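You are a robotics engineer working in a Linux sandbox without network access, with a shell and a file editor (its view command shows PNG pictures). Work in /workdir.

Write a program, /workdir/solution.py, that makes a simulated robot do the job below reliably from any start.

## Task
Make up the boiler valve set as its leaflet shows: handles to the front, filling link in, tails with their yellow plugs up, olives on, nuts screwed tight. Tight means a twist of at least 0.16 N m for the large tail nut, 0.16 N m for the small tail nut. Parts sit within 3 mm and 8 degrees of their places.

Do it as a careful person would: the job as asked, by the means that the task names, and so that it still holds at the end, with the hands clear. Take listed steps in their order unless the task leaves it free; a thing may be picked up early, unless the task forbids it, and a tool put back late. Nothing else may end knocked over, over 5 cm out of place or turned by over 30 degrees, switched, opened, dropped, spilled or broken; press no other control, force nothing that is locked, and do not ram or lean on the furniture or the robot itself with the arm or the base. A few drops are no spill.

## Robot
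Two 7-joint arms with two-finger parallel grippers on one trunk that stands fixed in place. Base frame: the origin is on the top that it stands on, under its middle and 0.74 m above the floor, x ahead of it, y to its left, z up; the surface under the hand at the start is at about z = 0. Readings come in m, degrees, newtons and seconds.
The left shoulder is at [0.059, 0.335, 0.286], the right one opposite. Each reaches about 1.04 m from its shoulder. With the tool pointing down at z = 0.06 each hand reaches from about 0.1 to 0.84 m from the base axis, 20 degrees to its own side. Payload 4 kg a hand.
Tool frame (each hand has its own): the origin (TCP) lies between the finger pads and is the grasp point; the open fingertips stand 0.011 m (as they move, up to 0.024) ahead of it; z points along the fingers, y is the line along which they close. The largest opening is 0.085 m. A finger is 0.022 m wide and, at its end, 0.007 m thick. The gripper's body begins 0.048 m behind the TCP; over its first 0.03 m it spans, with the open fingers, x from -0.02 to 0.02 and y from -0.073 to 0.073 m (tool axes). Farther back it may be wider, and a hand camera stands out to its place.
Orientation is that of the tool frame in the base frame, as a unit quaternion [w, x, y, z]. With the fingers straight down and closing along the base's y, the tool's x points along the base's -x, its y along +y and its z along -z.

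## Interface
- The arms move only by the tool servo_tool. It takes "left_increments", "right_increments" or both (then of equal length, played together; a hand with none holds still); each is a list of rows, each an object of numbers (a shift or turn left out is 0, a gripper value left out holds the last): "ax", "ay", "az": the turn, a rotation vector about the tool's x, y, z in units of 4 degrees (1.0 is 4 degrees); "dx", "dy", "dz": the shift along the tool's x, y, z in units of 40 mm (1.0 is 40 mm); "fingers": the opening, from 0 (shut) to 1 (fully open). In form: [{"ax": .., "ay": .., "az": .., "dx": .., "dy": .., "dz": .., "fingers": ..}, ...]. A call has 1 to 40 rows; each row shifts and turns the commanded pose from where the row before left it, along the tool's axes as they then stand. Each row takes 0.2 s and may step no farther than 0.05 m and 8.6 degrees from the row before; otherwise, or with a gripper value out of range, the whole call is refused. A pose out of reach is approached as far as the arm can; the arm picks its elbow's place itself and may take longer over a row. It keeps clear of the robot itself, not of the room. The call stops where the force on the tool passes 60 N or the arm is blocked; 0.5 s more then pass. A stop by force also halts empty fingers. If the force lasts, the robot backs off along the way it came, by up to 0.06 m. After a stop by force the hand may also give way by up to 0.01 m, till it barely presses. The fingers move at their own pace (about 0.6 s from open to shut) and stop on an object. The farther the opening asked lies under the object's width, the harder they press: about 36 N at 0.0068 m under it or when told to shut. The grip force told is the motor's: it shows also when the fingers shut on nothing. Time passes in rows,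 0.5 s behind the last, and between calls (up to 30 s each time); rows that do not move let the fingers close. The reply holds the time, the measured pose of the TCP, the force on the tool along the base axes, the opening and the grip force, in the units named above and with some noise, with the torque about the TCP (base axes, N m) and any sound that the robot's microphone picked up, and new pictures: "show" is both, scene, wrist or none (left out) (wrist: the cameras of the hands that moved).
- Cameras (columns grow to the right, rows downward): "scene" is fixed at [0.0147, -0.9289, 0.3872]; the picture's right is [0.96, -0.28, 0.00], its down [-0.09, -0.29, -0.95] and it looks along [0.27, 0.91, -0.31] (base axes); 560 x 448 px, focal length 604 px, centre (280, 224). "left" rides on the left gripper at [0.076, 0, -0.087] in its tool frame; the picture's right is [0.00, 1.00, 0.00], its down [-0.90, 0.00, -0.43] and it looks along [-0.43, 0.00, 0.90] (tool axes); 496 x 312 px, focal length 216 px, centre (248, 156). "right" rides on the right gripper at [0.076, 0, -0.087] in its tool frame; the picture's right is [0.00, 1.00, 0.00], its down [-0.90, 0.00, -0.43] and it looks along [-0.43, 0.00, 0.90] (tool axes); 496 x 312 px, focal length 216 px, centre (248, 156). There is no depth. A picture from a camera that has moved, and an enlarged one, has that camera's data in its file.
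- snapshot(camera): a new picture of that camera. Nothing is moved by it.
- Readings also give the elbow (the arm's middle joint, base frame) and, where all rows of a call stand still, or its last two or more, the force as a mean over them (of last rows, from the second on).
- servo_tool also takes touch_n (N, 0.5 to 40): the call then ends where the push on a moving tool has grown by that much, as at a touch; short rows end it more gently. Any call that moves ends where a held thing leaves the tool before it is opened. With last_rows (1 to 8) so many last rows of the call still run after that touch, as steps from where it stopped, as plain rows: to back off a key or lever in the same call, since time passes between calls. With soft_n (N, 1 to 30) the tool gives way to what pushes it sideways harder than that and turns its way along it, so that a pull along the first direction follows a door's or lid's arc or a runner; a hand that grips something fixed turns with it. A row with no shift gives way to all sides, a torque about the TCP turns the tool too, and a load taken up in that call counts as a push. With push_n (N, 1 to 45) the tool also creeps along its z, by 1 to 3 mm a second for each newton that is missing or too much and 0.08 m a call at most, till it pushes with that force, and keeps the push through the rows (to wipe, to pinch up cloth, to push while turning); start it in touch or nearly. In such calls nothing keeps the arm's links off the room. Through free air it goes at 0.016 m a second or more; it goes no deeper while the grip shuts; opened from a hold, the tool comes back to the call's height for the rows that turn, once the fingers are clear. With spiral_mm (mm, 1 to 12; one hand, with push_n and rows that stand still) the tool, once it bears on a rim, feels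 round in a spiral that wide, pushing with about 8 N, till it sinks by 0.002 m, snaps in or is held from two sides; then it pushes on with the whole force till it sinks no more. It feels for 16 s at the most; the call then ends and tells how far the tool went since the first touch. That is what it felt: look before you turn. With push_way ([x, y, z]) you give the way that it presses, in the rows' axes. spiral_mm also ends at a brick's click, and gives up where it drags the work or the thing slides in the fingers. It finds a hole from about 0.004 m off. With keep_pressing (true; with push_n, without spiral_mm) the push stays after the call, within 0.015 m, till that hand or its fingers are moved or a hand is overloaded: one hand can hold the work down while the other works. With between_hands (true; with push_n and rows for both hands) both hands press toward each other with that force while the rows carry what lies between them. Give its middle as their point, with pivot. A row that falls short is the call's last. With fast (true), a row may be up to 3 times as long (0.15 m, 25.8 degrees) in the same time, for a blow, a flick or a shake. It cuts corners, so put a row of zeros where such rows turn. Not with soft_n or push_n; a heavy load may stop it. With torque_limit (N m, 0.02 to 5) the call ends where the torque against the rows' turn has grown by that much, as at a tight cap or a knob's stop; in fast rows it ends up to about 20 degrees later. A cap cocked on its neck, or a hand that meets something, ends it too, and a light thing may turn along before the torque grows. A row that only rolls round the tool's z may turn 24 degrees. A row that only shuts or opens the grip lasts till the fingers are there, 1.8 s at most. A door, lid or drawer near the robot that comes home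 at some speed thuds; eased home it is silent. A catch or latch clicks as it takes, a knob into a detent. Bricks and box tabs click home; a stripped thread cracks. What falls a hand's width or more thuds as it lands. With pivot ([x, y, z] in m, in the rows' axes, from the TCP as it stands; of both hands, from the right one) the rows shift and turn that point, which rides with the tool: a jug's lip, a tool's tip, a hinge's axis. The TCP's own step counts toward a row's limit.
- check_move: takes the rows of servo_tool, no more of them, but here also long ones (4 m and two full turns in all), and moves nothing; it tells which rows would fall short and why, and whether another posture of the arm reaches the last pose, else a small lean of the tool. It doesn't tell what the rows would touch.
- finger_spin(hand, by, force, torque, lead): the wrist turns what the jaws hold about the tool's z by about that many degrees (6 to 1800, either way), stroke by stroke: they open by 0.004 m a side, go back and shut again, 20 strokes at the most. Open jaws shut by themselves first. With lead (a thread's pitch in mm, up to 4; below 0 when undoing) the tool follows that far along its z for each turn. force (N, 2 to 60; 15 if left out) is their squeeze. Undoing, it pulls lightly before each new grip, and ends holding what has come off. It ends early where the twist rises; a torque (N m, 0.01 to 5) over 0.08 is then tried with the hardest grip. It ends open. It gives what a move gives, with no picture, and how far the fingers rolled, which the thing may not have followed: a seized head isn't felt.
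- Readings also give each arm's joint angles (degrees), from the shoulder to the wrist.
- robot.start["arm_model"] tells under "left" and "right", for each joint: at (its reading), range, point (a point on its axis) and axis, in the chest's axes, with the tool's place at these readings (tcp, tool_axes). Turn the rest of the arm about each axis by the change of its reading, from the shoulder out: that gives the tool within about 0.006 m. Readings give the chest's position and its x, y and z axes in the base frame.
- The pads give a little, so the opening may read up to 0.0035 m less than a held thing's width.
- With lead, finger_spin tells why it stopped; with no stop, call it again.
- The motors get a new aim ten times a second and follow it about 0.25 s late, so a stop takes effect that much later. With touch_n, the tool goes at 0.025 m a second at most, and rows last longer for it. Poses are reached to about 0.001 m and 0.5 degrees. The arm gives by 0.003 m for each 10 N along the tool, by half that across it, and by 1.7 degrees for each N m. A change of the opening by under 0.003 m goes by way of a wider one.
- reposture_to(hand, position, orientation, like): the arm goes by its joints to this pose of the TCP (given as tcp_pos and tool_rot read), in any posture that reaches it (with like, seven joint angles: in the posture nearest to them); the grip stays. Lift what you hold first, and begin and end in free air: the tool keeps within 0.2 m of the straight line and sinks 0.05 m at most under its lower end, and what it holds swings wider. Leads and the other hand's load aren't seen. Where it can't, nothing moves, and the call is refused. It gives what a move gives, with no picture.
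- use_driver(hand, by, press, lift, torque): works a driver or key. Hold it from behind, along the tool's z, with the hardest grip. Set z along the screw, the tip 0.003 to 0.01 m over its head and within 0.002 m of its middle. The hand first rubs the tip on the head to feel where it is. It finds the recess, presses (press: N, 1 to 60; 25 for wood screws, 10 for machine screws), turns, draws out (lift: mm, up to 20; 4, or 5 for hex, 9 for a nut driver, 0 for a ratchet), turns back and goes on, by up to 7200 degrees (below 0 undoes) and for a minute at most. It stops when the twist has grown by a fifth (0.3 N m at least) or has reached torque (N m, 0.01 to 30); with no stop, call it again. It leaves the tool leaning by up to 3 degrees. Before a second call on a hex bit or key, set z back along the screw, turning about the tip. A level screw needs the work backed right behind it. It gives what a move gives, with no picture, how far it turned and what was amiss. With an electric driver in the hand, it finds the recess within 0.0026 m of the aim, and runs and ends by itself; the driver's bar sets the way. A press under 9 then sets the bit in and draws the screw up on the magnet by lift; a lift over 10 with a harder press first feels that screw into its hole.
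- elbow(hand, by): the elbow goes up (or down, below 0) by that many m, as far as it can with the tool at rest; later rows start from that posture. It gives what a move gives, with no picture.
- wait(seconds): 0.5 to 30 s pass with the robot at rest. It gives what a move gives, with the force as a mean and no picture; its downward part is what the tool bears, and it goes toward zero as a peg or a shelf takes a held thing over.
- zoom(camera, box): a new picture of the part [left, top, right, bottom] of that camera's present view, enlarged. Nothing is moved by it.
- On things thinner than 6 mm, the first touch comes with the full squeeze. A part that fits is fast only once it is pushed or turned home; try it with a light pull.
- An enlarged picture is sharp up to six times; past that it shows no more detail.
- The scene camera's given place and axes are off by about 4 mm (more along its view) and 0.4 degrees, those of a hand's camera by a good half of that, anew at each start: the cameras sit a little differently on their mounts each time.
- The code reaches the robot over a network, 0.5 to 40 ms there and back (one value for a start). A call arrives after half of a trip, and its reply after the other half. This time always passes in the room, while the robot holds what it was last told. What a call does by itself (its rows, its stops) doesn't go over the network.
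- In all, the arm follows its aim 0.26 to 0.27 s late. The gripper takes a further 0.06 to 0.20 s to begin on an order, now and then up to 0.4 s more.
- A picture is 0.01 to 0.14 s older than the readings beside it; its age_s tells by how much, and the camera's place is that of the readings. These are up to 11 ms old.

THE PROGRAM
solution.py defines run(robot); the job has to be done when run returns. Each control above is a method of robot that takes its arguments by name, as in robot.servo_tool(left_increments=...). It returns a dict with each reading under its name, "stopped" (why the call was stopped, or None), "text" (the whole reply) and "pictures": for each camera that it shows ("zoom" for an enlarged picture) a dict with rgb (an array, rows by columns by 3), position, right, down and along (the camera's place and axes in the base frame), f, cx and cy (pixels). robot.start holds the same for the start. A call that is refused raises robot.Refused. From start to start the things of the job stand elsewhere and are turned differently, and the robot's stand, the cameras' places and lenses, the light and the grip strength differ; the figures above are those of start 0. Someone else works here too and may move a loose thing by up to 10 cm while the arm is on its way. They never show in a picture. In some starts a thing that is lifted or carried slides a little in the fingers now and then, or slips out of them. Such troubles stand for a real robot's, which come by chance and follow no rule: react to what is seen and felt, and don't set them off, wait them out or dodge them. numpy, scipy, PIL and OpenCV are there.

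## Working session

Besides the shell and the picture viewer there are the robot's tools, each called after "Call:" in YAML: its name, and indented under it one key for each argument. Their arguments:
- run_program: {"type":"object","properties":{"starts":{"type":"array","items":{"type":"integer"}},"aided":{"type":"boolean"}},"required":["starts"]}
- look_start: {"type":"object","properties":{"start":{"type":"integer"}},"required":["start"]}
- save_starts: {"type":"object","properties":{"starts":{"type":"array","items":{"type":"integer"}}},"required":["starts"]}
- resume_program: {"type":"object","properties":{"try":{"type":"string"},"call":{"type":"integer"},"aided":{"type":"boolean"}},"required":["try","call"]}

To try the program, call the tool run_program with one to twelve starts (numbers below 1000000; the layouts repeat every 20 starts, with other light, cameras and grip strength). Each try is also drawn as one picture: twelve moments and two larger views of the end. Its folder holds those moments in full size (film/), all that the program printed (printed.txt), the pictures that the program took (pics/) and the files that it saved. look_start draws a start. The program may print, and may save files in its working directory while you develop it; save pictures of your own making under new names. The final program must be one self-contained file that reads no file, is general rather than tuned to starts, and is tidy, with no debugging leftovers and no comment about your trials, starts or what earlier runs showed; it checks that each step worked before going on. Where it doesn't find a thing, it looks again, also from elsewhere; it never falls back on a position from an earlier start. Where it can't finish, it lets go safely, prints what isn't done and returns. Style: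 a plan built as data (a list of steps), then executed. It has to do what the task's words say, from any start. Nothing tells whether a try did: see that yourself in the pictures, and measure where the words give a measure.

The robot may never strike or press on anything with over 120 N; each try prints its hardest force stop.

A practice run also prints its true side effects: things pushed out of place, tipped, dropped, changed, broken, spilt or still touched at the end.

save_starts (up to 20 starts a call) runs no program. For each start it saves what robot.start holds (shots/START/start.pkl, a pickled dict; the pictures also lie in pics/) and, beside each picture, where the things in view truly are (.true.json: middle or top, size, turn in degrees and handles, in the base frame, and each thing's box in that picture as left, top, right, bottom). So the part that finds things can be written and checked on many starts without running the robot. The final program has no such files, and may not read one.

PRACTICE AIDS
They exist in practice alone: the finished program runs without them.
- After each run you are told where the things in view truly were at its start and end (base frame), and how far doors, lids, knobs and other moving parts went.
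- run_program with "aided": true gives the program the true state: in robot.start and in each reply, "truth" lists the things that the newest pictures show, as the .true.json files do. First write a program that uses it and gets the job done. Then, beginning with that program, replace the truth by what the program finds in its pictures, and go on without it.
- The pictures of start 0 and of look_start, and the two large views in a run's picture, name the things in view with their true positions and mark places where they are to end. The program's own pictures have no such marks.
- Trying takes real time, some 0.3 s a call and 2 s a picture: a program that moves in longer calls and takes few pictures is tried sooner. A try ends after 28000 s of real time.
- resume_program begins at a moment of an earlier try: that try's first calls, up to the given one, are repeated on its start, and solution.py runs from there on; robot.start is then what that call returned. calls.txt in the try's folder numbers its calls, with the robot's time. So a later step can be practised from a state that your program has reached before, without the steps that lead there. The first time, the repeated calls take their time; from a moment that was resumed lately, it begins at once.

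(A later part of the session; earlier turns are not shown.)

```bash
cd /workdir; cat parts/10_core.py parts/20_view.py
```

```text
"""Makes up the boiler valve set: valves, filling link, tails, olives and nuts, in the leaflet's order."""
from copy import copy
from dataclasses import dataclass, replace
from itertools import chain, combinations, islice, product

import cv2
import numpy as np
from scipy.ndimage import distance_transform_edt, gaussian_filter1d, maximum_filter
from scipy.optimize import least_squares
from scipy.spatial.transform import Rotation

MM = 0.001
UP = np.array([0.0, 0.0, 1.0])


class Trouble(Exception):
    """A step did not come out as it should."""


class Missing(Trouble):
    """A part was looked for everywhere and not found."""


# ---------------------------------------------------------------- geometry

def turn(axis, degrees):
    axis = np.asarray(axis, float)
    return Rotation.from_rotvec(axis / np.linalg.norm(axis) * np.radians(degrees)).as_matrix()


def down(yaw, pitch=0.0):
    """Tool axes with the fingers down and the camera towards `yaw` degrees, pitched about the closing axis."""
    return turn(UP, yaw) @ np.diag([1.0, -1.0, -1.0]) @ turn((0, 1, 0), pitch)


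def heading(degrees):
    return np.array([np.cos(np.radians(degrees)), np.sin(np.radians(degrees)), 0.0])


def bearing(vector):
    return float(np.degrees(np.arctan2(vector[1], vector[0])))


def wrap(degrees, period=360.0):
    return (degrees + period / 2) % period - period / 2


def at_height(point, z):
    return np.array([point[0], point[1], z])


def apart(a, b):
    """Distance seen from above."""
    return float(np.hypot(a[0] - b[0], a[1] - b[1]))


def unit(vectors):
    return vectors / np.maximum(np.linalg.norm(vectors, axis=-1, keepdims=True), 1e-9)


def rotvec(axes):
    return np.degrees(Rotation.from_matrix(axes).as_rotvec())


def from_rotvec(degrees):
    return Rotation.from_rotvec(np.radians(degrees)).as_matrix()


def yaw_and_lean(axes):
    """Splits tool axes into the turn about the vertical and the lean (a rotation vector) that follows it."""
    across = np.cross(-UP, axes[:, 2])
    lean = from_rotvec(across * np.degrees(np.arccos(np.clip(-axes[2, 2], -1, 1))) / max(np.linalg.norm(across), 1e-9))
    yaw = bearing((lean.T @ axes)[:, 0])
    return yaw, rotvec(down(yaw).T @ axes)


# ---------------------------------------------------------------- pictures

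CAMERA_PLACE = np.array([0.0757, 0.0, -0.0873])
CAMERA_AXES = turn((0, 1, 0), -25.5) @ np.array([[0.0, -1.0, 0.0], [1.0, 0.0, 0.0], [0.0, 0.0, 1.0]])


class View:
    """A hand camera's picture with its pose; `mount` corrects the camera's seat (shift and turn)."""

    def __init__(self, picture, tcp, width, mount):
        told = np.stack([picture["right"], picture["down"], picture["along"]], axis=1)
        self.tool = Rotation.from_matrix(told).as_matrix() @ CAMERA_AXES.T
        self.tcp, self.width = np.array(tcp), width
        self.rgb = np.asarray(picture["rgb"], np.float32)
        self.f, self.centre = picture["f"], np.array([picture["cx"], picture["cy"]])
        self.seat(mount)

    def seat(self, mount):
        self.eye = self.tcp + self.tool @ (CAMERA_PLACE + mount[:3])
        self.axes = self.tool @ from_rotvec(mount[3:]) @ CAMERA_AXES

    def project(self, points):
        local = (np.asarray(points) - self.eye) @ self.axes
        return self.centre + self.f * local[..., :2] / np.maximum(local[..., 2:], 1e-4)

    def rays(self, pixels):
        flat = (np.asarray(pixels, float) - self.centre) / self.f
        return np.concatenate([flat, np.ones(flat.shape[:-1] + (1,))], axis=-1) @ self.axes.T

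    def on_level(self, pixels, z):
        rays = self.rays(pixels)
        return self.eye + rays * (z - self.eye[2]) / rays[..., 2:]

    def inside(self, pixels, margin=1.0):
        rows, columns = self.rgb.shape[:2]
        return np.all((pixels > margin) & (pixels < np.array([columns, rows]) - margin), axis=-1)

    def crop(self, point, radius, grain):
        """The part of the picture around the point, shrunk till a pixel spans `grain` there."""
        span = np.linalg.norm(point - self.eye) / self.f
        scale, middle = min(1.0, span / grain), self.project(point)
        size = np.array(self.rgb.shape[1::-1])
        left, top = np.clip(middle - 1.3 * radius / span, 0, size - 16).astype(int)
        right, bottom = np.clip(middle + 1.3 * radius / span, (left + 16, top + 16), size).astype(int)
        part = copy(self)
        part.rgb = cv2.resize(self.rgb[top:bottom, left:right], None, fx=scale, fy=scale, interpolation=cv2.INTER_AREA)
        part.f, part.centre = self.f * scale, (self.centre - (left, top)) * scale
        return part

    def sample(self, points, image=None):
        """Colours at the given points in space."""
        pixels = (self.project(points) - 0.5).astype(np.float32)
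        grid = pixels.reshape(-1, pixels.shape[-2], 2)
        image = self.rgb if image is None else image
        values = cv2.remap(image, grid[..., 0], grid[..., 1], cv2.INTER_CUBIC, borderMode=cv2.BORDER_REPLICATE)
        return values.reshape(pixels.shape[:-1] + image.shape[2:])


class Plan:
    """A view redrawn as seen from straight above, true to scale at one height."""

    def __init__(self, view, middle, half, step):
        xs, ys = (np.arange(-h, h + step / 2, step) for h in np.broadcast_to(half, 2))
        self.step = step
        self.points = np.asarray(middle) + np.stack(np.meshgrid(xs, ys, [0.0], indexing="ij"), axis=-1)[:, :, 0]
        self.rgb = np.clip(view.sample(self.points), 0, 255)
        self.seen = view.inside(view.project(self.points))
        self.edges = edge_field(self.rgb, 1.0) * self.seen[..., None]

    def follows(self, outline, yaw=0.0):
        """For each place, how well the outline would follow edges if it stood there."""
        points, ways = (rows @ turn(UP, yaw).T for rows in (outline.points / self.step, outline.ways))
        reach = int(np.abs(points[:, :2]).max()) + 3
        along, across = (np.exp(-(np.arange(-reach, reach + 1) - points[:, [k]]) ** 2) for k in (0, 1))
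        twice = 2 * np.arctan2(ways[:, [1]], -ways[:, [0]])
        kernels = ((along * wave(twice)).T @ across / (np.pi * len(points)) for wave in (np.cos, np.sin))
        return sum(cv2.filter2D(self.edges[..., k], -1, kernel.astype(np.float32), borderType=cv2.BORDER_CONSTANT)
                   for k, kernel in enumerate(kernels))

    def peaks(self, score, least, spacing):
        """Local bests of a score map, best first, as (place, score)."""
        best = (score == maximum_filter(score, 2 * int(spacing / self.step) + 1)) & (score > least)
        return sorted(zip(self.points[best], score[best].tolist()), key=lambda found: -found[1])


def edge_field(rgb, blur):
    """Edge direction (as twice its angle), with a strength that levels off so that glints do not rule."""
    smooth = cv2.GaussianBlur(np.sqrt(np.maximum(rgb, 0) + 8), (0, 0), blur)
    du, dv = (cv2.Scharr(smooth, cv2.CV_32F, *order) * blur / 32 for order in ((1, 0), (0, 1)))
    strength = (du * du + dv * dv).sum(-1)
    twice = np.stack([(du * du - dv * dv).sum(-1), 2 * (du * dv).sum(-1)], axis=-1)
    return (twice / (np.sqrt(strength + 0.01) * (np.sqrt(strength) + 0.5))[..., None]).astype(np.float32)


class Outline:
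    """Points on a part's edges with the edges' directions, in the part's own frame."""

    def __init__(self, points, ways):
        self.points, self.ways = np.asarray(points, float), np.asarray(ways, float)

    def only(self, keep):
        return Outline(self.points[keep], self.ways[keep])

    def moved(self, shift, axes=np.eye(3)):
        return Outline(np.asarray(shift) + self.points @ axes.T, self.ways @ axes.T)


def joined(outlines):
    outlines = list(outlines)
    return Outline(np.vstack([each.points for each in outlines]), np.vstack([each.ways for each in outlines]))


def circle(radius, count=60):
    angles = np.linspace(0, 2 * np.pi, count, endpoint=False)
    cos, sin = np.cos(angles), np.sin(angles)
    return Outline(radius * np.c_[cos, sin, 0 * cos], np.c_[-sin, cos, 0 * cos])


def rings(*radii):
    return joined(circle(radius * MM) for radius in radii)


def stroke(start, end, count=12):
    start, end = np.asarray(start, float), np.asarray(end, float)
    way = (end - start) / np.linalg.norm(end - start)
    return Outline(np.linspace(start, end, count), np.tile(way, (count, 1)))


def agreement(view, edges, points, ways):
    """How well the picture's edges run along the given ones, point by point."""
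    pixels = view.project(points)
    du, dv = np.moveaxis(view.project(points + ways * 0.2 * MM) - pixels, -1, 0)
    grid = (pixels - 0.5).astype(np.float32).reshape(-1, pixels.shape[-2], 2)
    found = cv2.remap(edges, grid[..., 0], grid[..., 1], cv2.INTER_LINEAR).reshape(pixels.shape)
    return (found[..., 0] * (dv * dv - du * du) - found[..., 1] * 2 * du * dv) / (du * du + dv * dv + 1e-12)


def match(view, outline, pose_of, spans, finest=0.03):
    """Fits an outline to a view, from coarse to fine.

    pose_of turns rows of parameters, scaled so that 1 moves the outline by about a millimetre, into
    places and axes. The search covers +-spans. Gives the best parameters and their score (0 to 1).
    """
    spans = np.asarray(spans, float)
    best = np.zeros((1, len(spans)))
    pixel = np.linalg.norm(pose_of(best)[0][0] - view.eye) / view.f / MM
    step = max(0.3, (np.prod(2 * spans) / 6000) ** (1 / len(spans)))
    offsets = [np.arange(-np.ceil(span / step), np.ceil(span / step) + 1) for span in spans]
    blur = None
    while True:
        if blur != (blur := max(1.0, 0.6 * step / pixel)):
            edges = edge_field(view.rgb, blur)
        grid = np.stack(np.meshgrid(*offsets), axis=-1).reshape(-1, len(spans))
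        trials = (best[:, None] + grid * step).reshape(-1, len(spans))
        places, axes = pose_of(trials)
        axes = np.swapaxes(axes, -1, -2)
        scores = agreement(view, edges, places[:, None] + outline.points @ axes, outline.ways @ axes
                           + np.zeros((len(trials), 1, 3))).mean(-1)
        order = np.argsort(-scores)
        if step < finest:
            return trials[order[0]], float(scores[order[0]])
        best = trials[order[:1]]
        for trial in trials[order[:300]]:
            if len(best) < (5 if step > 0.2 else 1) and np.abs(best - trial).max(1).min() > 2.5 * step:
                best = np.r_[best, [trial]]
        step, offsets = step / 2, [np.arange(-2, 3)] * len(spans)


def match_level(view, outline, place, reach, yaw=0.0, swing=0.0):
    """Place and yaw of an upright part of known height, searched within `reach` and `swing`, and how sure that is."""
    scale = np.degrees(MM / np.abs(outline.points[:, :2]).max())

    def pose_of(rows):
        yaws = yaw + scale * rows[:, 2:].sum(1, keepdims=True)
        return place + np.c_[rows[:, :2], np.zeros(len(rows))] * MM, from_rotvec(yaws * UP)

    best, score = match(view, outline, pose_of, [reach / MM] * 2 + [swing / scale] * (swing > 0))
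    return place + np.r_[best[:2], 0] * MM, yaw + scale * best[2:].sum(), score


HUES = {"red": (0, 12, 0.28), "blue": (222, 20, 0.3), "green": (150, 25, 0.5), "yellow": (43, 16, 0.62),
        "brass": (38, 32, 0.22)}


def coloured(rgb, colour):
    """Which pixels have this colour."""
    middle, spread, least = HUES[colour]
    hue, saturation, value = np.moveaxis(cv2.cvtColor(np.clip(rgb, 0, 255).astype(np.float32), cv2.COLOR_RGB2HSV), -1, 0)
    return (np.abs(wrap(hue - middle)) < spread) & (saturation > least) & (value > 35)
```

```bash
cd /workdir; cat parts/30_arm.py parts/40_jig.py
```

```text
# ---------------------------------------------------------------- arms

FULL_OPENING = 0.085
FINGER_WIDTH = 0.022
WRIST_BACK = 0.325
CROSSING = 0.26
HAND_BALLS = np.array([(0, -35, -5, 15), (0, 35, -5, 15), (0, -45, -50, 22), (0, 45, -50, 22), (0, 0, -65, 25),
                       (0, 0, -115, 42), (0, 0, -170, 48), (76, 0, -87, 26)]) * MM


def fingertip(width):
    """How far the fingertips stand ahead of the TCP at this opening."""
    return 0.024 - 0.0569 + np.sqrt(0.0572 ** 2 - (width / 2 - 0.0058) ** 2)


class Arm:
    def __init__(self, robot, side, shared):
        self.robot, self.side, self.shared = robot, side, shared
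        self.mount = np.zeros(6)
        model = robot.start["arm_model"][side]
        self.way = 1 if side == "left" else -1
        self.shoulder = np.array(model["point"][1]) + np.array(robot.start["chest position"])
        self.aim = self.pose()

    def reading(self, name):
        return self.shared["reply"][f"{self.side}_{name}"]

    def pose(self):
        w, x, y, z = self.reading("tool_rot")
        return np.array(self.reading("tcp_pos")), Rotation.from_quat([x, y, z, w]).as_matrix()

    @property
    def tcp(self):
        return self.pose()[0]

    @property
    def axes(self):
        return self.pose()[1]

    @property
    def width(self):
        return self.reading("width")

    def call(self, name, **arguments):
        try:
            return getattr(self.robot, name)(**arguments)
        except self.robot.Refused as refusal:
            raise Trouble(f"the {self.side} arm refused a move: {refusal}") from refusal

    def act(self, name, **arguments):
        self.shared["reply"] = self.call(name, **arguments)
        return self.shared["reply"]

    def play(self, poses, width=None, rest=0, **options):
        """Runs through the poses, one row each. Tells whether a limit given in the options ended the move."""
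        poses = list(poses)
        poses += [poses[-1] if poses else self.aim] * rest
        for first in range(0, len(poses), 40):
            rows, (place, axes) = [], self.aim
            for next_place, next_axes in poses[first:first + 40]:
                values = np.r_[axes.T @ (next_place - place) / 0.04, rotvec(axes.T @ next_axes) / 4]
                rows.append(dict(zip(("dx", "dy", "dz", "ax", "ay", "az"), map(float, values))))
                if width is not None:
                    rows[-1]["fingers"] = float(np.clip(width / FULL_OPENING, 0, 1))
                place, axes = next_place, next_axes
            reply = self.act("servo_tool", **{f"{self.side}_increments": rows}, **options)
            self.aim = (place, axes)
            if reply["stopped"] or np.linalg.norm(self.tcp - place) > 0.02:
                self.aim = self.pose()
                if reply["stopped"] and {"touch_n", "torque_limit"} & set(options):
                    return reply["stopped"]
                raise Trouble(f"the {self.side} arm did not get through: {reply['stopped'] or 'out of reach'}")
        return None

    def outward(self, place):
        return bearing(place - self.shoulder)

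    def line(self, place, axes=None, step=0.04, swing=7.5, start=None):
        """Poses along a straight line from the present aim; the hand turns the way round that its wrist allows."""
        start = start or self.aim
        ends = []
        for end_place, end_axes in (start, (place, start[1] if axes is None else axes)):
            yaw, lean = yaw_and_lean(end_axes)
            ends.append(np.r_[end_place, self.outward(end_place) + wrap(yaw - self.outward(end_place)), lean])
        way = ends[1] - ends[0]
        count = max(1, int(np.ceil(max(np.linalg.norm(way[:3]) / step, np.linalg.norm(way[3:]) / swing))))
        stages = (ends[0] + way * k / count for k in range(1, count + 1))
        return [(stage[:3], down(stage[3]) @ from_rotvec(stage[4:])) for stage in stages]

    @property
    def yaw(self):
        outward = self.outward(self.tcp)
        return outward + wrap(yaw_and_lean(self.axes)[0] - outward)

    def rolling(self, yaw, step=20):
        """Poses that roll the upright hand from its present aim to this yaw."""
        start = self.yaw + wrap(yaw_and_lean(self.aim[1])[0] - self.yaw)
        stages = np.linspace(start, yaw, 1 + max(1, int(np.ceil(abs(yaw - start) / step))))
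        return [(self.aim[0], down(stage)) for stage in stages[1:]]

    def travel(self, place, axes, height, width=None):
        """Goes up to the height, across, and down to the place."""
        poses = [self.aim]
        if self.aim[0][2] < height - 2 * MM:
            poses += self.line(at_height(self.aim[0], height), step=0.03)
        poses += self.line(at_height(place, max(height, place[2])), axes, start=poses[-1])
        poses += self.line(place, step=0.025, start=poses[-1])
        return self.play(poses[1:], width)

    def cross(self, place, axes, width):
        """Takes the empty hand high over to the place by the joints, which also brings the elbow back on top."""
        if apart(self.aim[0], place) > 0.15 or abs(self.reading("joint angles")[2]) > 40:
            self.move(at_height(self.aim[0], max(self.aim[0][2], CROSSING)), step=0.03)
            outward, yaw = self.outward(place), yaw_and_lean(axes)[0]
            x, y, z, w = Rotation.from_matrix(axes).as_quat().tolist()
            self.act("reposture_to", hand=self.side, position=at_height(place, max(place[2], CROSSING)).tolist(),
                      orientation=[w, x, y, z], like=[-self.way * outward, 10, 0, 110, 0, 60, -self.way * wrap(yaw - outward)])
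            self.aim = self.pose()
        return self.travel(place, axes, min(CROSSING, max(self.aim[0][2], place[2])), width)

    def lookout(self, x, y):
        """A place high over the table, as near to this one as the arm goes with ease."""
        out = np.array([np.clip(x, 0.16, 0.5), y, 0.29]) - self.shoulder
        return self.shoulder + out * min(1.0, 0.57 / np.linalg.norm(out))

    def reaches(self, point, yaw, pitch):
        """Whether the wrist would be neither too near the shoulder nor too far."""
        return 0.268 < np.linalg.norm(point - down(yaw, pitch)[:, 2] * WRIST_BACK - self.shoulder) < 0.68

    def reach_pitch(self, point, yaw):
        """The least pitch with which the hand reaches the point."""
        for pitch in sorted(range(-44, 45, 2), key=abs):
            if self.reaches(point, yaw, pitch):
                return pitch
        raise Trouble(f"a place is out of the {self.side} arm's reach")

    def move(self, place, axes=None, width=None, step=0.04, rest=0, **options):
        return self.play(self.line(np.asarray(place, float), axes, step), width, rest, **options)

    def fingers(self, width):
        self.play([self.aim], width)
        return self.width

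    def picture(self):
        self.play([], rest=1, show="wrist")
        return View(self.shared["reply"]["pictures"][self.side], self.tcp, self.width, self.mount)

    def close_up(self, point, radius):
        """An enlarged picture of a ball of this radius about the point."""
        self.play([], rest=1)
        lens = self.robot.start["pictures"][self.side]
        rows, columns = lens["rgb"].shape[:2]
        place, axes = self.pose()
        local = (axes.T @ (point - place) - CAMERA_PLACE - self.mount[:3]) @ CAMERA_AXES
        pixel = np.array([lens["cx"], lens["cy"]]) + lens["f"] * local[:2] / local[2]
        high = np.clip(lens["f"] * radius * np.linalg.norm(local) / local[2] ** 2, rows / 12, rows / 2)
        half = np.array([high * columns / rows, high])
        pixel = np.clip(pixel, half, np.array([columns, rows]) - half)
        box = [int(round(v)) for v in np.r_[pixel - half, pixel + half]]
        reply = self.call("zoom", camera=self.side, box=box)
        return View(reply["pictures"]["zoom"], place, self.width, self.mount)

    def settle(self, place, axes, within=0.3 * MM, tries=6):
        """Goes to the pose and trims the aim until the hand really stands there, as seen from above."""
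        self.move(place, axes, rest=1)
        for _ in range(tries):
            tcp, held = self.pose()
            lean = rotvec(axes @ held.T)
            if apart(place, tcp) < within and np.linalg.norm(lean) < 0.35:
                break
            self.play([(self.aim[0] + 0.6 * (place - tcp), from_rotvec(0.6 * lean) @ self.aim[1])])


# ---------------------------------------------------------------- the jig

JIG_TOP = 0.050
HOLE_PITCH = 0.066
HOLE_RADII = (0.0146, 0.0126, 0.0126, 0.0146)


@dataclass
class Jig:
    """`yaw` points from the jig's front to its back; its holes count from the left."""
    middle: np.ndarray
    yaw: float

    def hole(self, number):
        return self.middle + heading(self.yaw + 90) * (1.5 - number) * HOLE_PITCH


def spot_jig(view, tops):
    """The jig by the row of round tops that its four places show (height and outline of each), or None."""
    maps = []
    for height, outline in tops:
        plan = Plan(view, at_height(view.eye, height), (0.25, 0.3), MM)
        maps.append(np.sqrt(np.maximum(plan.follows(outline), 0)))
    best, found = 0.0, None
    for yaw in np.arange(-45, 45, 0.5):
        total = 0
        for number, scores in enumerate(maps):
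            dx, dy = Jig(np.zeros(3), yaw).hole(number)[:2] / plan.step
            total = total + cv2.warpAffine(scores, np.array([[1, 0, -dy], [0, 1, -dx]]), scores.shape[::-1])
        if total.max() > best:
            best, found = total.max(), Jig(at_height(plan.points.reshape(-1, 3)[total.argmax()], JIG_TOP), yaw)
    return found if best > 2.2 else None


def hole_middle(view, place, radius):
    """The pixel at the middle of one of the jig's holes, from its dark-to-light rim; None if it is hidden."""
    spokes = circle(1.0, count=72).points
    grey, pixel = view.rgb.mean(-1), np.linalg.norm(place - view.eye) / view.f
    fit = np.r_[place[:2], radius]
    for span in (8 * MM, 3 * MM, 2 * MM):
        steps = np.linspace(-span, span, 81)
        points = at_height(fit, JIG_TOP) + spokes[:, None] * (fit[2] + steps)[:, None]
        rise = gaussian_filter1d(view.sample(points, grey), 0.25 * MM / (steps[1] - steps[0]), axis=1, order=1)
        usable = view.inside(view.project(points)).all(1) & (rise.max(1) > 0.3 * np.median(rise.max(1)))
        if usable.sum() < 60:
            return None
        rim = points[np.arange(len(points)), rise.argmax(1)][usable, :2]
        result = least_squares(lambda v: (np.linalg.norm(rim - v[:2], axis=1) - v[2]) / MM, fit,
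                               loss="cauchy", f_scale=0.2, x_scale=MM)
        fit = result.x
    if np.mean(np.abs(result.fun) * MM < 0.55 * pixel) < 0.8 or abs(fit[2] - radius) > 1.5 * pixel:
        return None
    return view.project(at_height(fit, JIG_TOP))


def calibrate(views, jig):
    """Finds the camera's seat on the hand and the jig's place together, from views of the jig from all sides."""
    def jig_of(values):
        return Jig(np.r_[values[6:8], JIG_TOP], values[8])

    def misfit(values):
        for view in views:
            view.seat(values[:6])
        errors = [(view.project(jig_of(values).hole(number)) - pixel) / 0.15 for view, number, pixel in sightings]
        return np.r_[np.ravel(errors), values[:3] / (3 * MM), values[3:6] / 0.5]

    values = np.r_[np.zeros(6), jig.middle[:2], jig.yaw]
    for _ in range(2):
        sightings = [(view, number, hole_middle(view, jig_of(values).hole(number), radius))
                     for view in views for number, radius in enumerate(HOLE_RADII)]
        sightings = [sighting for sighting in sightings if sighting[2] is not None]
        if len(sightings) < 2 * len(views):
            raise Trouble("the jig's holes cannot be made out")
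        result = least_squares(misfit, values, loss="soft_l1", x_scale=[MM] * 3 + [0.3] * 3 + [MM, MM, 0.3])
        values = result.x
        misfit(values)
    return values[:6], jig_of(values)
```

```bash
cd /workdir; cat parts/50_parts.py parts/55_strays.py
```

```text
# ---------------------------------------------------------------- the parts

@dataclass(frozen=True)
class Part:
    """Heights and lengths count from the middle of the part's top (of the link: the middle of its body)."""
    name: str
    family: str
    rim: tuple
    rough: tuple
    waiting: float
    fitted: float
    length: float
    width: float
    cover: float
    profile: tuple = ()
    steps: tuple = ()
    band: tuple = ()
    colour: str = ""
    handle: tuple = ()
    foot_rim: tuple = ()

    @property
    def tall(self):
        return self.family in ("valve", "tail")


def valve(size, colour):
    rim, width, handle, band, (thread, body, flange, clip, sleeve) = {
        "large": ((12.0, 12.95), 0.026, (-0.0237, 0.0203, -0.0265), "blue", (13.2, 13.2, 17.5, 13.5, 11.0)),
        "small": ((8.5, 9.5), 0.0232, (-0.0223, 0.019, -0.0287), "green", (10.3, 11.4, 15.5, 11.3, 9.0))}[size]
    profile = (0, 14, thread), (18, 42, body), (58, 65, clip), (66, 87, sleeve)
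    steps = (46.5, flange), (53.3, flange), (65, clip), (87, sleeve)
    return Part(f"{size} {colour} valve", "valve", rim, rim, 0.092, 0.1033, 0.087, width, 0.035,
                profile, steps, (band, 62, clip), colour, handle)


def tail(size):
    rim, rough, width = {"large": ((7.95, 9.2), (9.2, 11.0), 0.0218), "small": ((4.45, 5.7), (5.7, 7.5), 0.0148)}[size]
    return Part(f"{size} tail", "tail", rim, rough, 0.097, 0.181, 0.092, width, 0.036,
                ((4, 92, rough[1]),), ((4, rough[1]), (92, rough[1])), ("yellow", 1.5, rim[1] + 1))


def olive(size):
    rim, rough, width = {"large": ((11.2, 11.95), (8.8, 12.2), 0.0245), "small": ((7.7, 8.45), (5.4, 8.7), 0.0176)}[size]
    return Part(f"{size} olive", "olive", rim, rough, 0.032, 0.1103, 0.007, width, 0.008,
                ((0, 7, rough[1]),), ((7, rim[1]),), ("brass", 3.5, rough[1]))


def nut(size):
    rim, foot_rim, width = {"large": ((11.55, 14.35), (13.3, 15.65), 0.032), "small": ((8.1, 10.4), (10.1, 11.55), 0.0237)}[size]
    return Part(f"{size} nut", "nut", rim, rim, 0.0355, 0.1205, 0.0185, width, 0.016,
                ((-0.5, 3.5, rim[1] + 0.4),), band=("brass", 9, foot_rim[1]), foot_rim=foot_rim)


LINK = Part("filling link", "link", (), (), 0.042, 0.105, 0.036, 0.0194, 0.021)
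PORT_RIM, PORT_TOP, PORT_BEHIND = (7.05, 8.4), 0.080, 0.0334
NUT_SHOULDER = 0.0035
SUPPORTS = (0.0, 0.008, 0.017)


def hexagon(across_flats):
    """With corners along x."""
    corners = [heading(60 * k) * across_flats / np.sqrt(3) for k in range(7)]
    return joined(stroke(0.9 * a + 0.1 * b, 0.1 * a + 0.9 * b) for a, b in zip(corners, corners[1:]))


def link_outline(flat=False):
    """Body, band, pipe and collars from above, with the length along y; `flat` leaves out what depends on the slant."""
    corners = np.array([(9.7, 0, 0), (4.8, 0, 8.4), (-4.8, 0, 8.4), (-9.7, 0, 0)]) * MM
    band = circle(9.8 * MM, 32).moved((0, 0, 0), turn((1, 0, 0), 90))
    collar = circle(7.5 * MM, 32)
    pieces = []
    for way in (heading(90), heading(-90)):
        pieces += [stroke(corner + 5 * MM * way, corner + 15 * MM * way, 8) for corner in corners[::3 if flat else 1]]
        pieces += [stroke(a + 16 * MM * way, b + 16 * MM * way, 5) for a, b in zip(corners, corners[1:])]
        pieces += [stroke((x, 0, 0) + 18 * MM * way, (x, 0, 0) + 30 * MM * way) for x in (-5 * MM, 5 * MM)]
        pieces.append(band.only(band.points[:, 2] > MM).moved(4 * MM * way))
        if not flat:
            pieces.append(collar.only(np.abs(collar.points[:, 0]) > 5.5 * MM).moved(33 * MM * way - 17 * MM * UP))
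    return joined(pieces)


def outline_of(part):
    return link_outline() if part.family == "link" else rings(*part.rim)


@dataclass
class Sighting:
    """A part's top and axes, however it lies, and how well the pictures bear that out."""
    top: np.ndarray
    axes: np.ndarray
    score: float

    @property
    def yaw(self):
        return bearing(self.axes[:, 0])

    @property
    def tilt(self):
        return float(np.degrees(np.arccos(np.clip(self.axes[2, 2], -1, 1))))


def traces(outline, yaws, views, middle, half):
    """Where this level outline shows at the middle's height, likeliest first; two views must agree."""
    plans = [Plan(view, middle, half, 0.8 * MM) for view in views]
    scores = np.array([np.sort([plan.follows(outline, yaw) for plan in plans], axis=0)[-2] for yaw in yaws])
    for place, score in plans[0].peaks(scores.max(0), 0.2, 0.008):
        row, column = np.round((place - plans[0].points[0, 0])[:2] / plans[0].step).astype(int)
        yield Sighting(place, turn(UP, yaws[scores[:, row, column].argmax()]), score)


def candidates(part, views, middle, half):
    """Where the part may be standing with its top at the middle's height, likeliest first."""
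    outline, yaws = (link_outline(flat=True), range(-90, 90, 6)) if part.family == "link" else (rings(*part.rough), [0])
    return [found for found in islice(traces(outline, yaws, views, middle, half), 8)
            if not part.colour or any(handle_yaw(view, found.top, part) is not None for view in views)]


def handle_yaw(view, top, part):
    """The bearing from an upright valve's handle to its axis, or None where no handle of its colour shows."""
    out, half, below = part.handle
    bar = joined(stroke((x, 2 * MM - half, below), (x, half - 2 * MM, below), 18) for x in out + np.array([-2, 0, 2]) * MM)
    yaws = np.arange(-180, 180, 2)
    points = top + bar.points @ np.swapaxes(from_rotvec(yaws[:, None] * UP), 1, 2)
    share = gaussian_filter1d(coloured(view.sample(points), part.colour).mean(1), 1.5, mode="wrap")
    return float(yaws[share.argmax()]) if share.max() > 0.3 else None


def exact_handle_yaw(view, top, part, yaw):
    out, half, below = part.handle
    sides = joined(stroke((x, 6 * MM * way, 0), (x, 17 * MM * way, 0)) for x in (-4 * MM, 4 * MM) for way in (-1, 1))
    ends = joined(stroke((-2 * MM, y, 0), (2 * MM, y, 0), 5) for y in (-half, half))
    return match_level(view, joined([sides, ends]), top + below * UP + out * heading(yaw), 3 * MM, yaw, 10)[1]


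def hex_yaw(view, top, across_flats):
    """The bearing of a corner of the hexagon under this top, or None if the thing is round."""
    outline, edges, yaws = hexagon(across_flats), edge_field(view.rgb, 1.5), np.arange(0, 60, 0.5)
    axes = np.swapaxes(from_rotvec(yaws[:, None] * UP), 1, 2)
    scores = agreement(view, edges, top - NUT_SHOULDER * UP + outline.points @ axes, outline.ways @ axes).mean(1)
    scores = gaussian_filter1d(scores, 3, mode="wrap")
    return float(yaws[scores.argmax()]) if scores.max() > 0.3 and np.ptp(scores) > 0.2 else None


def brass_wall(view, part, top, axes=np.eye(3)):
    """How much of the side that faces the camera is brass, which an empty peg's is not."""
    ring = circle(part.rim[1] * MM)
    facing = ring.points[ring.points @ unit((view.eye - top) @ axes * (1, 1, 0)) > 0.6 * part.rim[1] * MM]
    wall = facing - UP * np.array([0.2, 0.35, 0.5])[:, None, None] * part.length
    return coloured(view.sample(top + wall @ axes.T), "brass").mean()


def recognise(view, part, place, yaw, reach):
    """Place and yaw of the part if it stands upright within reach of this place, else None."""
    if part.family == "link":
        place, yaw, score = match_level(view, link_outline(), place, reach, yaw, 10)
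        return (place, yaw) if score > 0.36 else None
    place, _, score = match_level(view, outline_of(part), place, reach)
    if score < 0.45:
        return None
    if part.family == "valve":
        yaw = handle_yaw(view, place, part)
        yaw = None if yaw is None else exact_handle_yaw(view, place, part, yaw)
    elif part.family == "tail":
        yaw = yaw if coloured(view.sample(place + rings(1, 2, 3).points[None]), "yellow").mean() > 0.5 else None
    elif part.family == "nut":
        upside_down = match_level(view, rings(*part.foot_rim), place, 3 * MM)[2] > score
        yaw = None if upside_down else hex_yaw(view, place, part.width)
    elif part.family == "olive":
        others = (nut(size) for size in ("large", "small"))
        if brass_wall(view, part, place) < 0.6 or any(
                recognise(view, other, view.on_level(view.project(place), other.waiting), 0, 0.005) for other in others):
            yaw = None
    return None if yaw is None else (place, yaw)


# ---------------------------------------------------------------- parts that have fallen

LEVEL = (1, 1, 0, 0, 0, 1)


def nut_flats(part):
    """The edges round a nut's flats, and for each point the normals of the two faces that meet there."""
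    edges, faces = [], []
    for angle in range(0, 360, 60):
        corner, flat = heading(angle) * (part.width / np.sqrt(3) - 0.2 * MM), heading(angle + 30)
        edges.append(stroke(corner - UP * 5.5 * MM, corner - UP * 16 * MM, 5))
        faces += [(flat, heading(angle - 30))] * 5
        for depth, end in ((3.4 * MM, UP), (18.1 * MM, -UP)):
            middle, half = flat * part.width / 2 - UP * depth, heading(angle + 120) * part.width / 6
            edges.append(stroke(middle - half, middle + half, 3))
            faces += [(flat, end)] * 3
    return joined(edges), np.array(faces)


class Shape:
    """What a part shows from any side. Its round lengths are drawn with x towards the camera."""

    def __init__(self, part):
        self.middle, self.radius = -UP * part.length / 2, part.profile[-1][2] * MM if part.tall else part.width / 2
        arc = circle(1.0, 16)
        facing = arc.only(arc.points[:, 0] > 0.3)
        edges = [circle(radius * MM, 14) for radius in part.rim]
        edges += [circle(radius * MM, 14).moved(-UP * part.length) for radius in part.foot_rim]
        in_rims = np.arange(14 * len(edges))
        for upper, lower, radius in np.array(part.profile) * MM:
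            count = 2 + int((lower - upper) / 0.003)
            edges += [stroke((0, y, -upper - MM), (0, y, MM - lower), count) for y in (-radius, radius)]
        edges += [Outline(facing.points * radius - UP * depth, facing.ways) for depth, radius in np.array(part.steps) * MM]
        self.edges = joined(edges)
        self.on_flank = np.abs(self.edges.ways[:, 2]) > 0.5
        self.on_top, self.on_foot = (np.isin(np.arange(len(self.on_flank)), rim) for rim in (in_rims[:28], in_rims[28:]))
        colour, depth, radius = part.band
        self.band, self.handle = (colour, facing.points * radius * MM - UP * depth * MM), None
        self.flats = nut_flats(part) if part.family == "nut" else None
        self.floors = sorted({*SUPPORTS, part.waiting - part.length})
        if part.handle:
            out, half, below = part.handle
            corners = product((-MM, MM), np.linspace(3 * MM - half, half - 3 * MM, 4), (-2.5 * MM, -8.5 * MM))
            self.handle = part.colour, np.array(list(corners)) + (out, 0, below)

    def likeness(self, views, point, blur):
        """A function that scores many poses near the point at once, forgiving errors of about `blur`."""
        fields = []
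        for view in views:
            view = view.crop(point, 0.15, blur)
            masks = [mark and cv2.GaussianBlur(coloured(view.rgb, mark[0]).astype(np.float32), (0, 0), 1.0)
                     for mark in (self.band, self.handle)]
            fields.append((view, edge_field(view.rgb, 1.0), *masks))

        def score(tops, axes):
            axis, total = axes[:, :, 2], 0
            for view, edges, band, handle in fields:
                sight = unit(view.eye - tops - axes @ self.middle)
                side = unit(np.cross(axis, sight))
                frame = np.stack([np.cross(side, axis), side, axis], axis=1)
                broadside, _, end_on = (frame @ sight[..., None]).swapaxes(0, 1)
                on_top = np.clip(4 * end_on, 0, 1) if self.flats else np.clip(0.4 + 2 * end_on, 0.1, 1)
                weights = np.select([self.on_top, self.on_foot, self.on_flank], [on_top, np.clip(-4 * end_on, 0, 1), broadside], 1)
                points, ways = self.edges.points @ frame, self.edges.ways @ frame
                if self.flats:
                    outline, faces = self.flats
                    points = np.hstack([points, outline.points @ axes.swapaxes(1, 2)])
                    ways = np.hstack([ways, outline.ways @ axes.swapaxes(1, 2)])
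                    shown = np.einsum("efk,njk,nj->nef", faces, axes, sight, optimize=True).max(2)
                    weights = np.hstack([weights, np.clip(4 * shown, 0, 1)])
                follows = agreement(view, edges, tops[:, None] + points, ways)
                total = total + (follows * weights).sum(1) / weights.sum(1)
                total += 0.15 * view.sample(tops[:, None] + self.band[1] @ frame, band).mean(1)
                if self.handle:
                    spots = self.handle[1] @ axes.swapaxes(1, 2)
                    ahead, beside = np.moveaxis(spots @ frame[:, :2].swapaxes(1, 2), 2, 0)
                    hidden = (ahead < 0) & (np.abs(beside) < 0.013)
                    total += 0.25 * np.maximum(view.sample(tops[:, None] + spots, handle), 0.6 * hidden).mean(1)
            return total / len(views) + 30 * np.minimum(0, self.lowest(tops, axis) + 0.003)
        return score

    def lowest(self, top, axis):
        """The height of the lowest point of the round lengths."""
        ends = np.minimum(top[..., 2], top[..., 2] + 2 * self.middle[2] * axis[..., 2])
        return ends - self.radius * np.hypot(axis[..., 0], axis[..., 1])

    def guesses(self, anchor, colour, count):
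        """Random poses that put a mark of this colour at the anchor."""
        dice = np.random.default_rng(0)
        axes = Rotation.random(count, dice).as_matrix()
        marks = [self.band[1].mean(0) * (0, 0, 1)] if self.band[0] == colour else []
        if self.handle and self.handle[0] == colour:
            marks += [self.handle[1].mean(0) + (0, y, 0) for y in (-0.016, 0, 0, 0.016)]
        marks = dice.choice(marks, count)
        tops = anchor + dice.normal(size=(count, 3)) * 2 * MM - (axes @ marks[..., None])[..., 0]
        keep = self.lowest(tops, axes[:, :, 2]) > -0.008
        return tops[keep], axes[keep]

    def resting(self, place, tilts, floors, count):
        """Random poses near the place in which a small part rests on something level."""
        dice = np.random.default_rng(0)
        axes = Rotation.from_euler("ZX", np.c_[dice.uniform(0, 360, count), dice.choice(tilts, count)], degrees=True).as_matrix()
        tops = place + dice.normal(size=(count, 3)) * 2 * MM - axes @ self.middle
        tops[:, 2] += dice.choice(floors, count) - self.lowest(tops, axes[:, :, 2])
        return tops, axes

    def refine(self, views, tops, axes, levels, free=(1, 1, 1, 1, 1, 1)):
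        """Improves guessed poses by ever smaller random shifts and turns (along and about the base's axes, as far as
        they are `free`); a level is a blur in mm and how many poses to follow."""
        dice, lever, brood = np.random.default_rng(0), max(-self.middle[2], 0.012), 60
        for blur, count in levels:
            score = self.likeness(views, (tops + axes @ self.middle).mean(0), blur * MM)
            best = np.argsort(-score(tops, axes))[:count]
            tops, axes = tops[best], axes[best]
            for size in np.array([1.5, 1.2, 1.0, 0.7, 0.5, 0.3]) * blur * MM:
                steps = dice.normal(size=(len(tops), brood, 6)) * size * dice.uniform(0.2, 1, (len(tops), brood, 1)) * free
                steps[..., 3:] /= lever
                if all(free):
                    steps[..., 3:] += axes[:, None, :, 2] * dice.normal(size=(len(tops), brood, 1)) * size / lever * 2
                    steps[:, :12, 3:] = axes[:, None, :, 2] * np.radians(30) * np.arange(12)[:, None]
                    steps[:, :12, :3] = 0
                steps[:, 0] = 0
                middles = ((tops + axes @ self.middle)[:, None] + steps[..., :3]).reshape(-1, 3)
                axes = Rotation.from_rotvec(steps[..., 3:].reshape(-1, 3)).as_matrix() @ np.repeat(axes, brood, axis=0)
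                tops = middles - axes @ self.middle
                scores = score(tops, axes).reshape(-1, brood)
                best = scores.argmax(1) + np.arange(len(scores)) * brood
                tops, axes, scores = tops[best], axes[best], scores.max(1)
        return Sighting(tops[scores.argmax()], axes[scores.argmax()], float(scores.max()))


def blobs(views, colour):
    """The places of small patches of this colour that two of the views agree on."""
    rays = []
    for view in views:
        _, _, stats, middles = cv2.connectedComponentsWithStats(coloured(view.rgb, colour).astype(np.uint8))
        pixel = view.eye[2] / view.f
        fitting = (stats[:, 4] * pixel ** 2 > (3 * MM) ** 2) & (stats[:, 2:4].max(1) * pixel < 0.08)
        rays.append([(view.eye, ray) for ray in unit(view.rays(middles[fitting] + 0.5))])
    found = []
    for first, second in combinations(rays, 2):
        for (eye, ray), (other_eye, other_ray) in product(first, second):
            reach = np.linalg.lstsq(np.c_[ray, -other_ray], other_eye - eye, rcond=None)[0]
            a, b = eye + reach[0] * ray, other_eye + reach[1] * other_ray
            if np.linalg.norm(a - b) < 0.005 and 0 < a[2] < 0.125:
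                found.append((np.linalg.norm(a - b), (a + b) / 2))
    places = []
    for _, place in sorted(found, key=lambda each: each[0]):
        if all(np.linalg.norm(place - other) > 0.008 for other in places):
            places.append(place)
    return places


def distinct(found, part, least):
    """The sightings that are good enough, the best first and one for each place."""
    kept, middles = [], []
    for each in sorted(found, key=lambda each: -each.score):
        middle = each.top - each.axes[:, 2] * part.length / 2
        if each.score > least and all(np.linalg.norm(middle - other) > part.length / 4 + 0.012 for other in middles):
            kept.append(each)
            middles.append(middle)
    return kept


def tall_sightings(part, views, wanted):
    """Every pose in which a valve or a tail shows in these views; `wanted` tells which places count."""
    shape = Shape(part)
    anchors = [(place, colour) for colour in {part.band[0], part.colour} - {""} for place in blobs(views, colour) if wanted(place)]
    anchors.sort(key=lambda anchor: -shape.refine(views, *shape.guesses(*anchor, 3000), [(1.8, 6)]).score)
    levels = (1.8, 60), (1.3, 12), (0.9, 4), (0.6, 2)
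    return distinct([shape.refine(views, *shape.guesses(*anchor, 12000), levels) for anchor in anchors[:10]], part, 0.5)


def examine(part, views, seen):
    """The exact pose of a valve or a tail from enlarged pictures; None if they do not bear the sighting out."""
    exact = Shape(part).refine(views, seen.top[None], seen.axes[None], [(1.5, 1), (1, 1), (0.6, 1), (0.4, 1)])
    return exact if exact.score > 0.5 else None


def could_rest(part, views, point, floor):
    """Whether the colours round the point suit a brass part on this floor: the boards are wood, their pegs black."""
    def wood(radius, height):
        ring = at_height(point, height) + circle(radius, 24).points[None]
        return np.mean([coloured(view.sample(ring), "brass") for view in views])

    on_board = wood(part.width / 2 + 0.008, floor)
    on_peg = floor > SUPPORTS[-1] + MM
    return (on_board > 0.25 if floor >= SUPPORTS[-1] else on_board < 0.7) and (on_peg or wood(0.3 * part.width, floor + part.length) > 0.3)


def small_sightings(part, views, middle, wanted):
    """Every pose in which an olive or a nut seems to rest near the middle, judged first by what it would show on top."""
    long, wide = (0.013, part.width / np.sqrt(3)) if part.foot_rim else (part.length, 0.6 * part.width)
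    side = joined([stroke((-0.4 * wide, y, 0), (0.4 * wide, y, 0)) for y in (-long / 2, long / 2)]
                  + [stroke((x, -0.4 * long, 0), (x, 0.4 * long, 0)) for x in (-wide / 2, wide / 2) if part.foot_rim])
    attitudes = [(0, rings(*part.rim), [0], part.length), (90, side, range(0, 180, 10), part.width)]
    attitudes += [(180, rings(*part.foot_rim), [0], part.length)] if part.foot_rim else []
    shape, found = Shape(part), []
    for (tilt, outline, yaws, height), floor in product(attitudes, shape.floors):
        seen = (trace for trace in traces(outline, yaws, views, at_height(middle, floor + height), 0.15)
                if wanted(trace.top) and could_rest(part, views, trace.top, floor))
        for trace in islice(seen, 8):
            found.append(shape.refine(views, *shape.resting(trace.top, [tilt], [floor], 500), [(1.0, 4), (0.6, 2)], LEVEL))
    return distinct(found, part, 0.42)[:9]


def identify(part, views, point):
    """The pose of the olive or nut at this point; None if there is none, or if another part fits better."""
    def best_rest(other):
        shape = Shape(other)
        floors = [floor for floor in shape.floors if could_rest(other, views, point, floor)]
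        rests = [shape.refine(views, *shape.resting(point, [tilt], floors, 1500), [(1, 10), (0.6, 4), (0.35, 2)], LEVEL)
                 for tilt in (0, 90, 180)[:3 if other.foot_rim else 2] if floors]
        return max(rests, key=lambda rest: rest.score, default=Sighting(point, np.eye(3), 0))

    shape, seen = Shape(part), best_rest(part)
    askew = shape.refine(views, *shape.resting(point, range(180 if part.foot_rim else 90), shape.floors, 6000),
                         [(1.2, 30), (0.8, 10), (0.5, 3), (0.35, 2)])
    if askew.score > seen.score + 0.08 > 0.4 and abs(wrap(askew.tilt, 180)) > 20 and all(
            brass_wall(view, part, askew.top, askew.axes) > 0.7 for view in views):
        seen = askew
    rivals = [make(size) for make in (nut, olive)[:1 if part.foot_rim else 2] for size in ("large", "small")]
    beaten = any(best_rest(rival).score + 0.15 * (rival.family != part.family) > seen.score for rival in rivals if rival != part)
    return None if beaten or seen.score < 0.47 else seen


def clear_spot(view, wish):
    """A patch of bare table near the wished place."""
    plan = Plan(view, at_height(wish, 0.0), (0.16, 0.2), 2 * MM)
    red, green, blue = np.moveaxis(cv2.GaussianBlur(plan.rgb, (0, 0), 1.0), -1, 0)
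    bare = plan.seen & (green > 1.03 * red) & (green > 0.97 * blue) & (np.linalg.norm(plan.edges, axis=-1) < 0.3)
    room = distance_transform_edt(np.pad(bare, 1))[1:-1, 1:-1] * plan.step
    worth = np.minimum(room, 0.075) - 0.2 * np.linalg.norm((plan.points - wish)[..., :2], axis=-1)
    if room.flat[worth.argmax()] < 0.035:
        raise Trouble("there is no bare table to set a part down on")
    return plan.points.reshape(-1, 3)[worth.argmax()]
```

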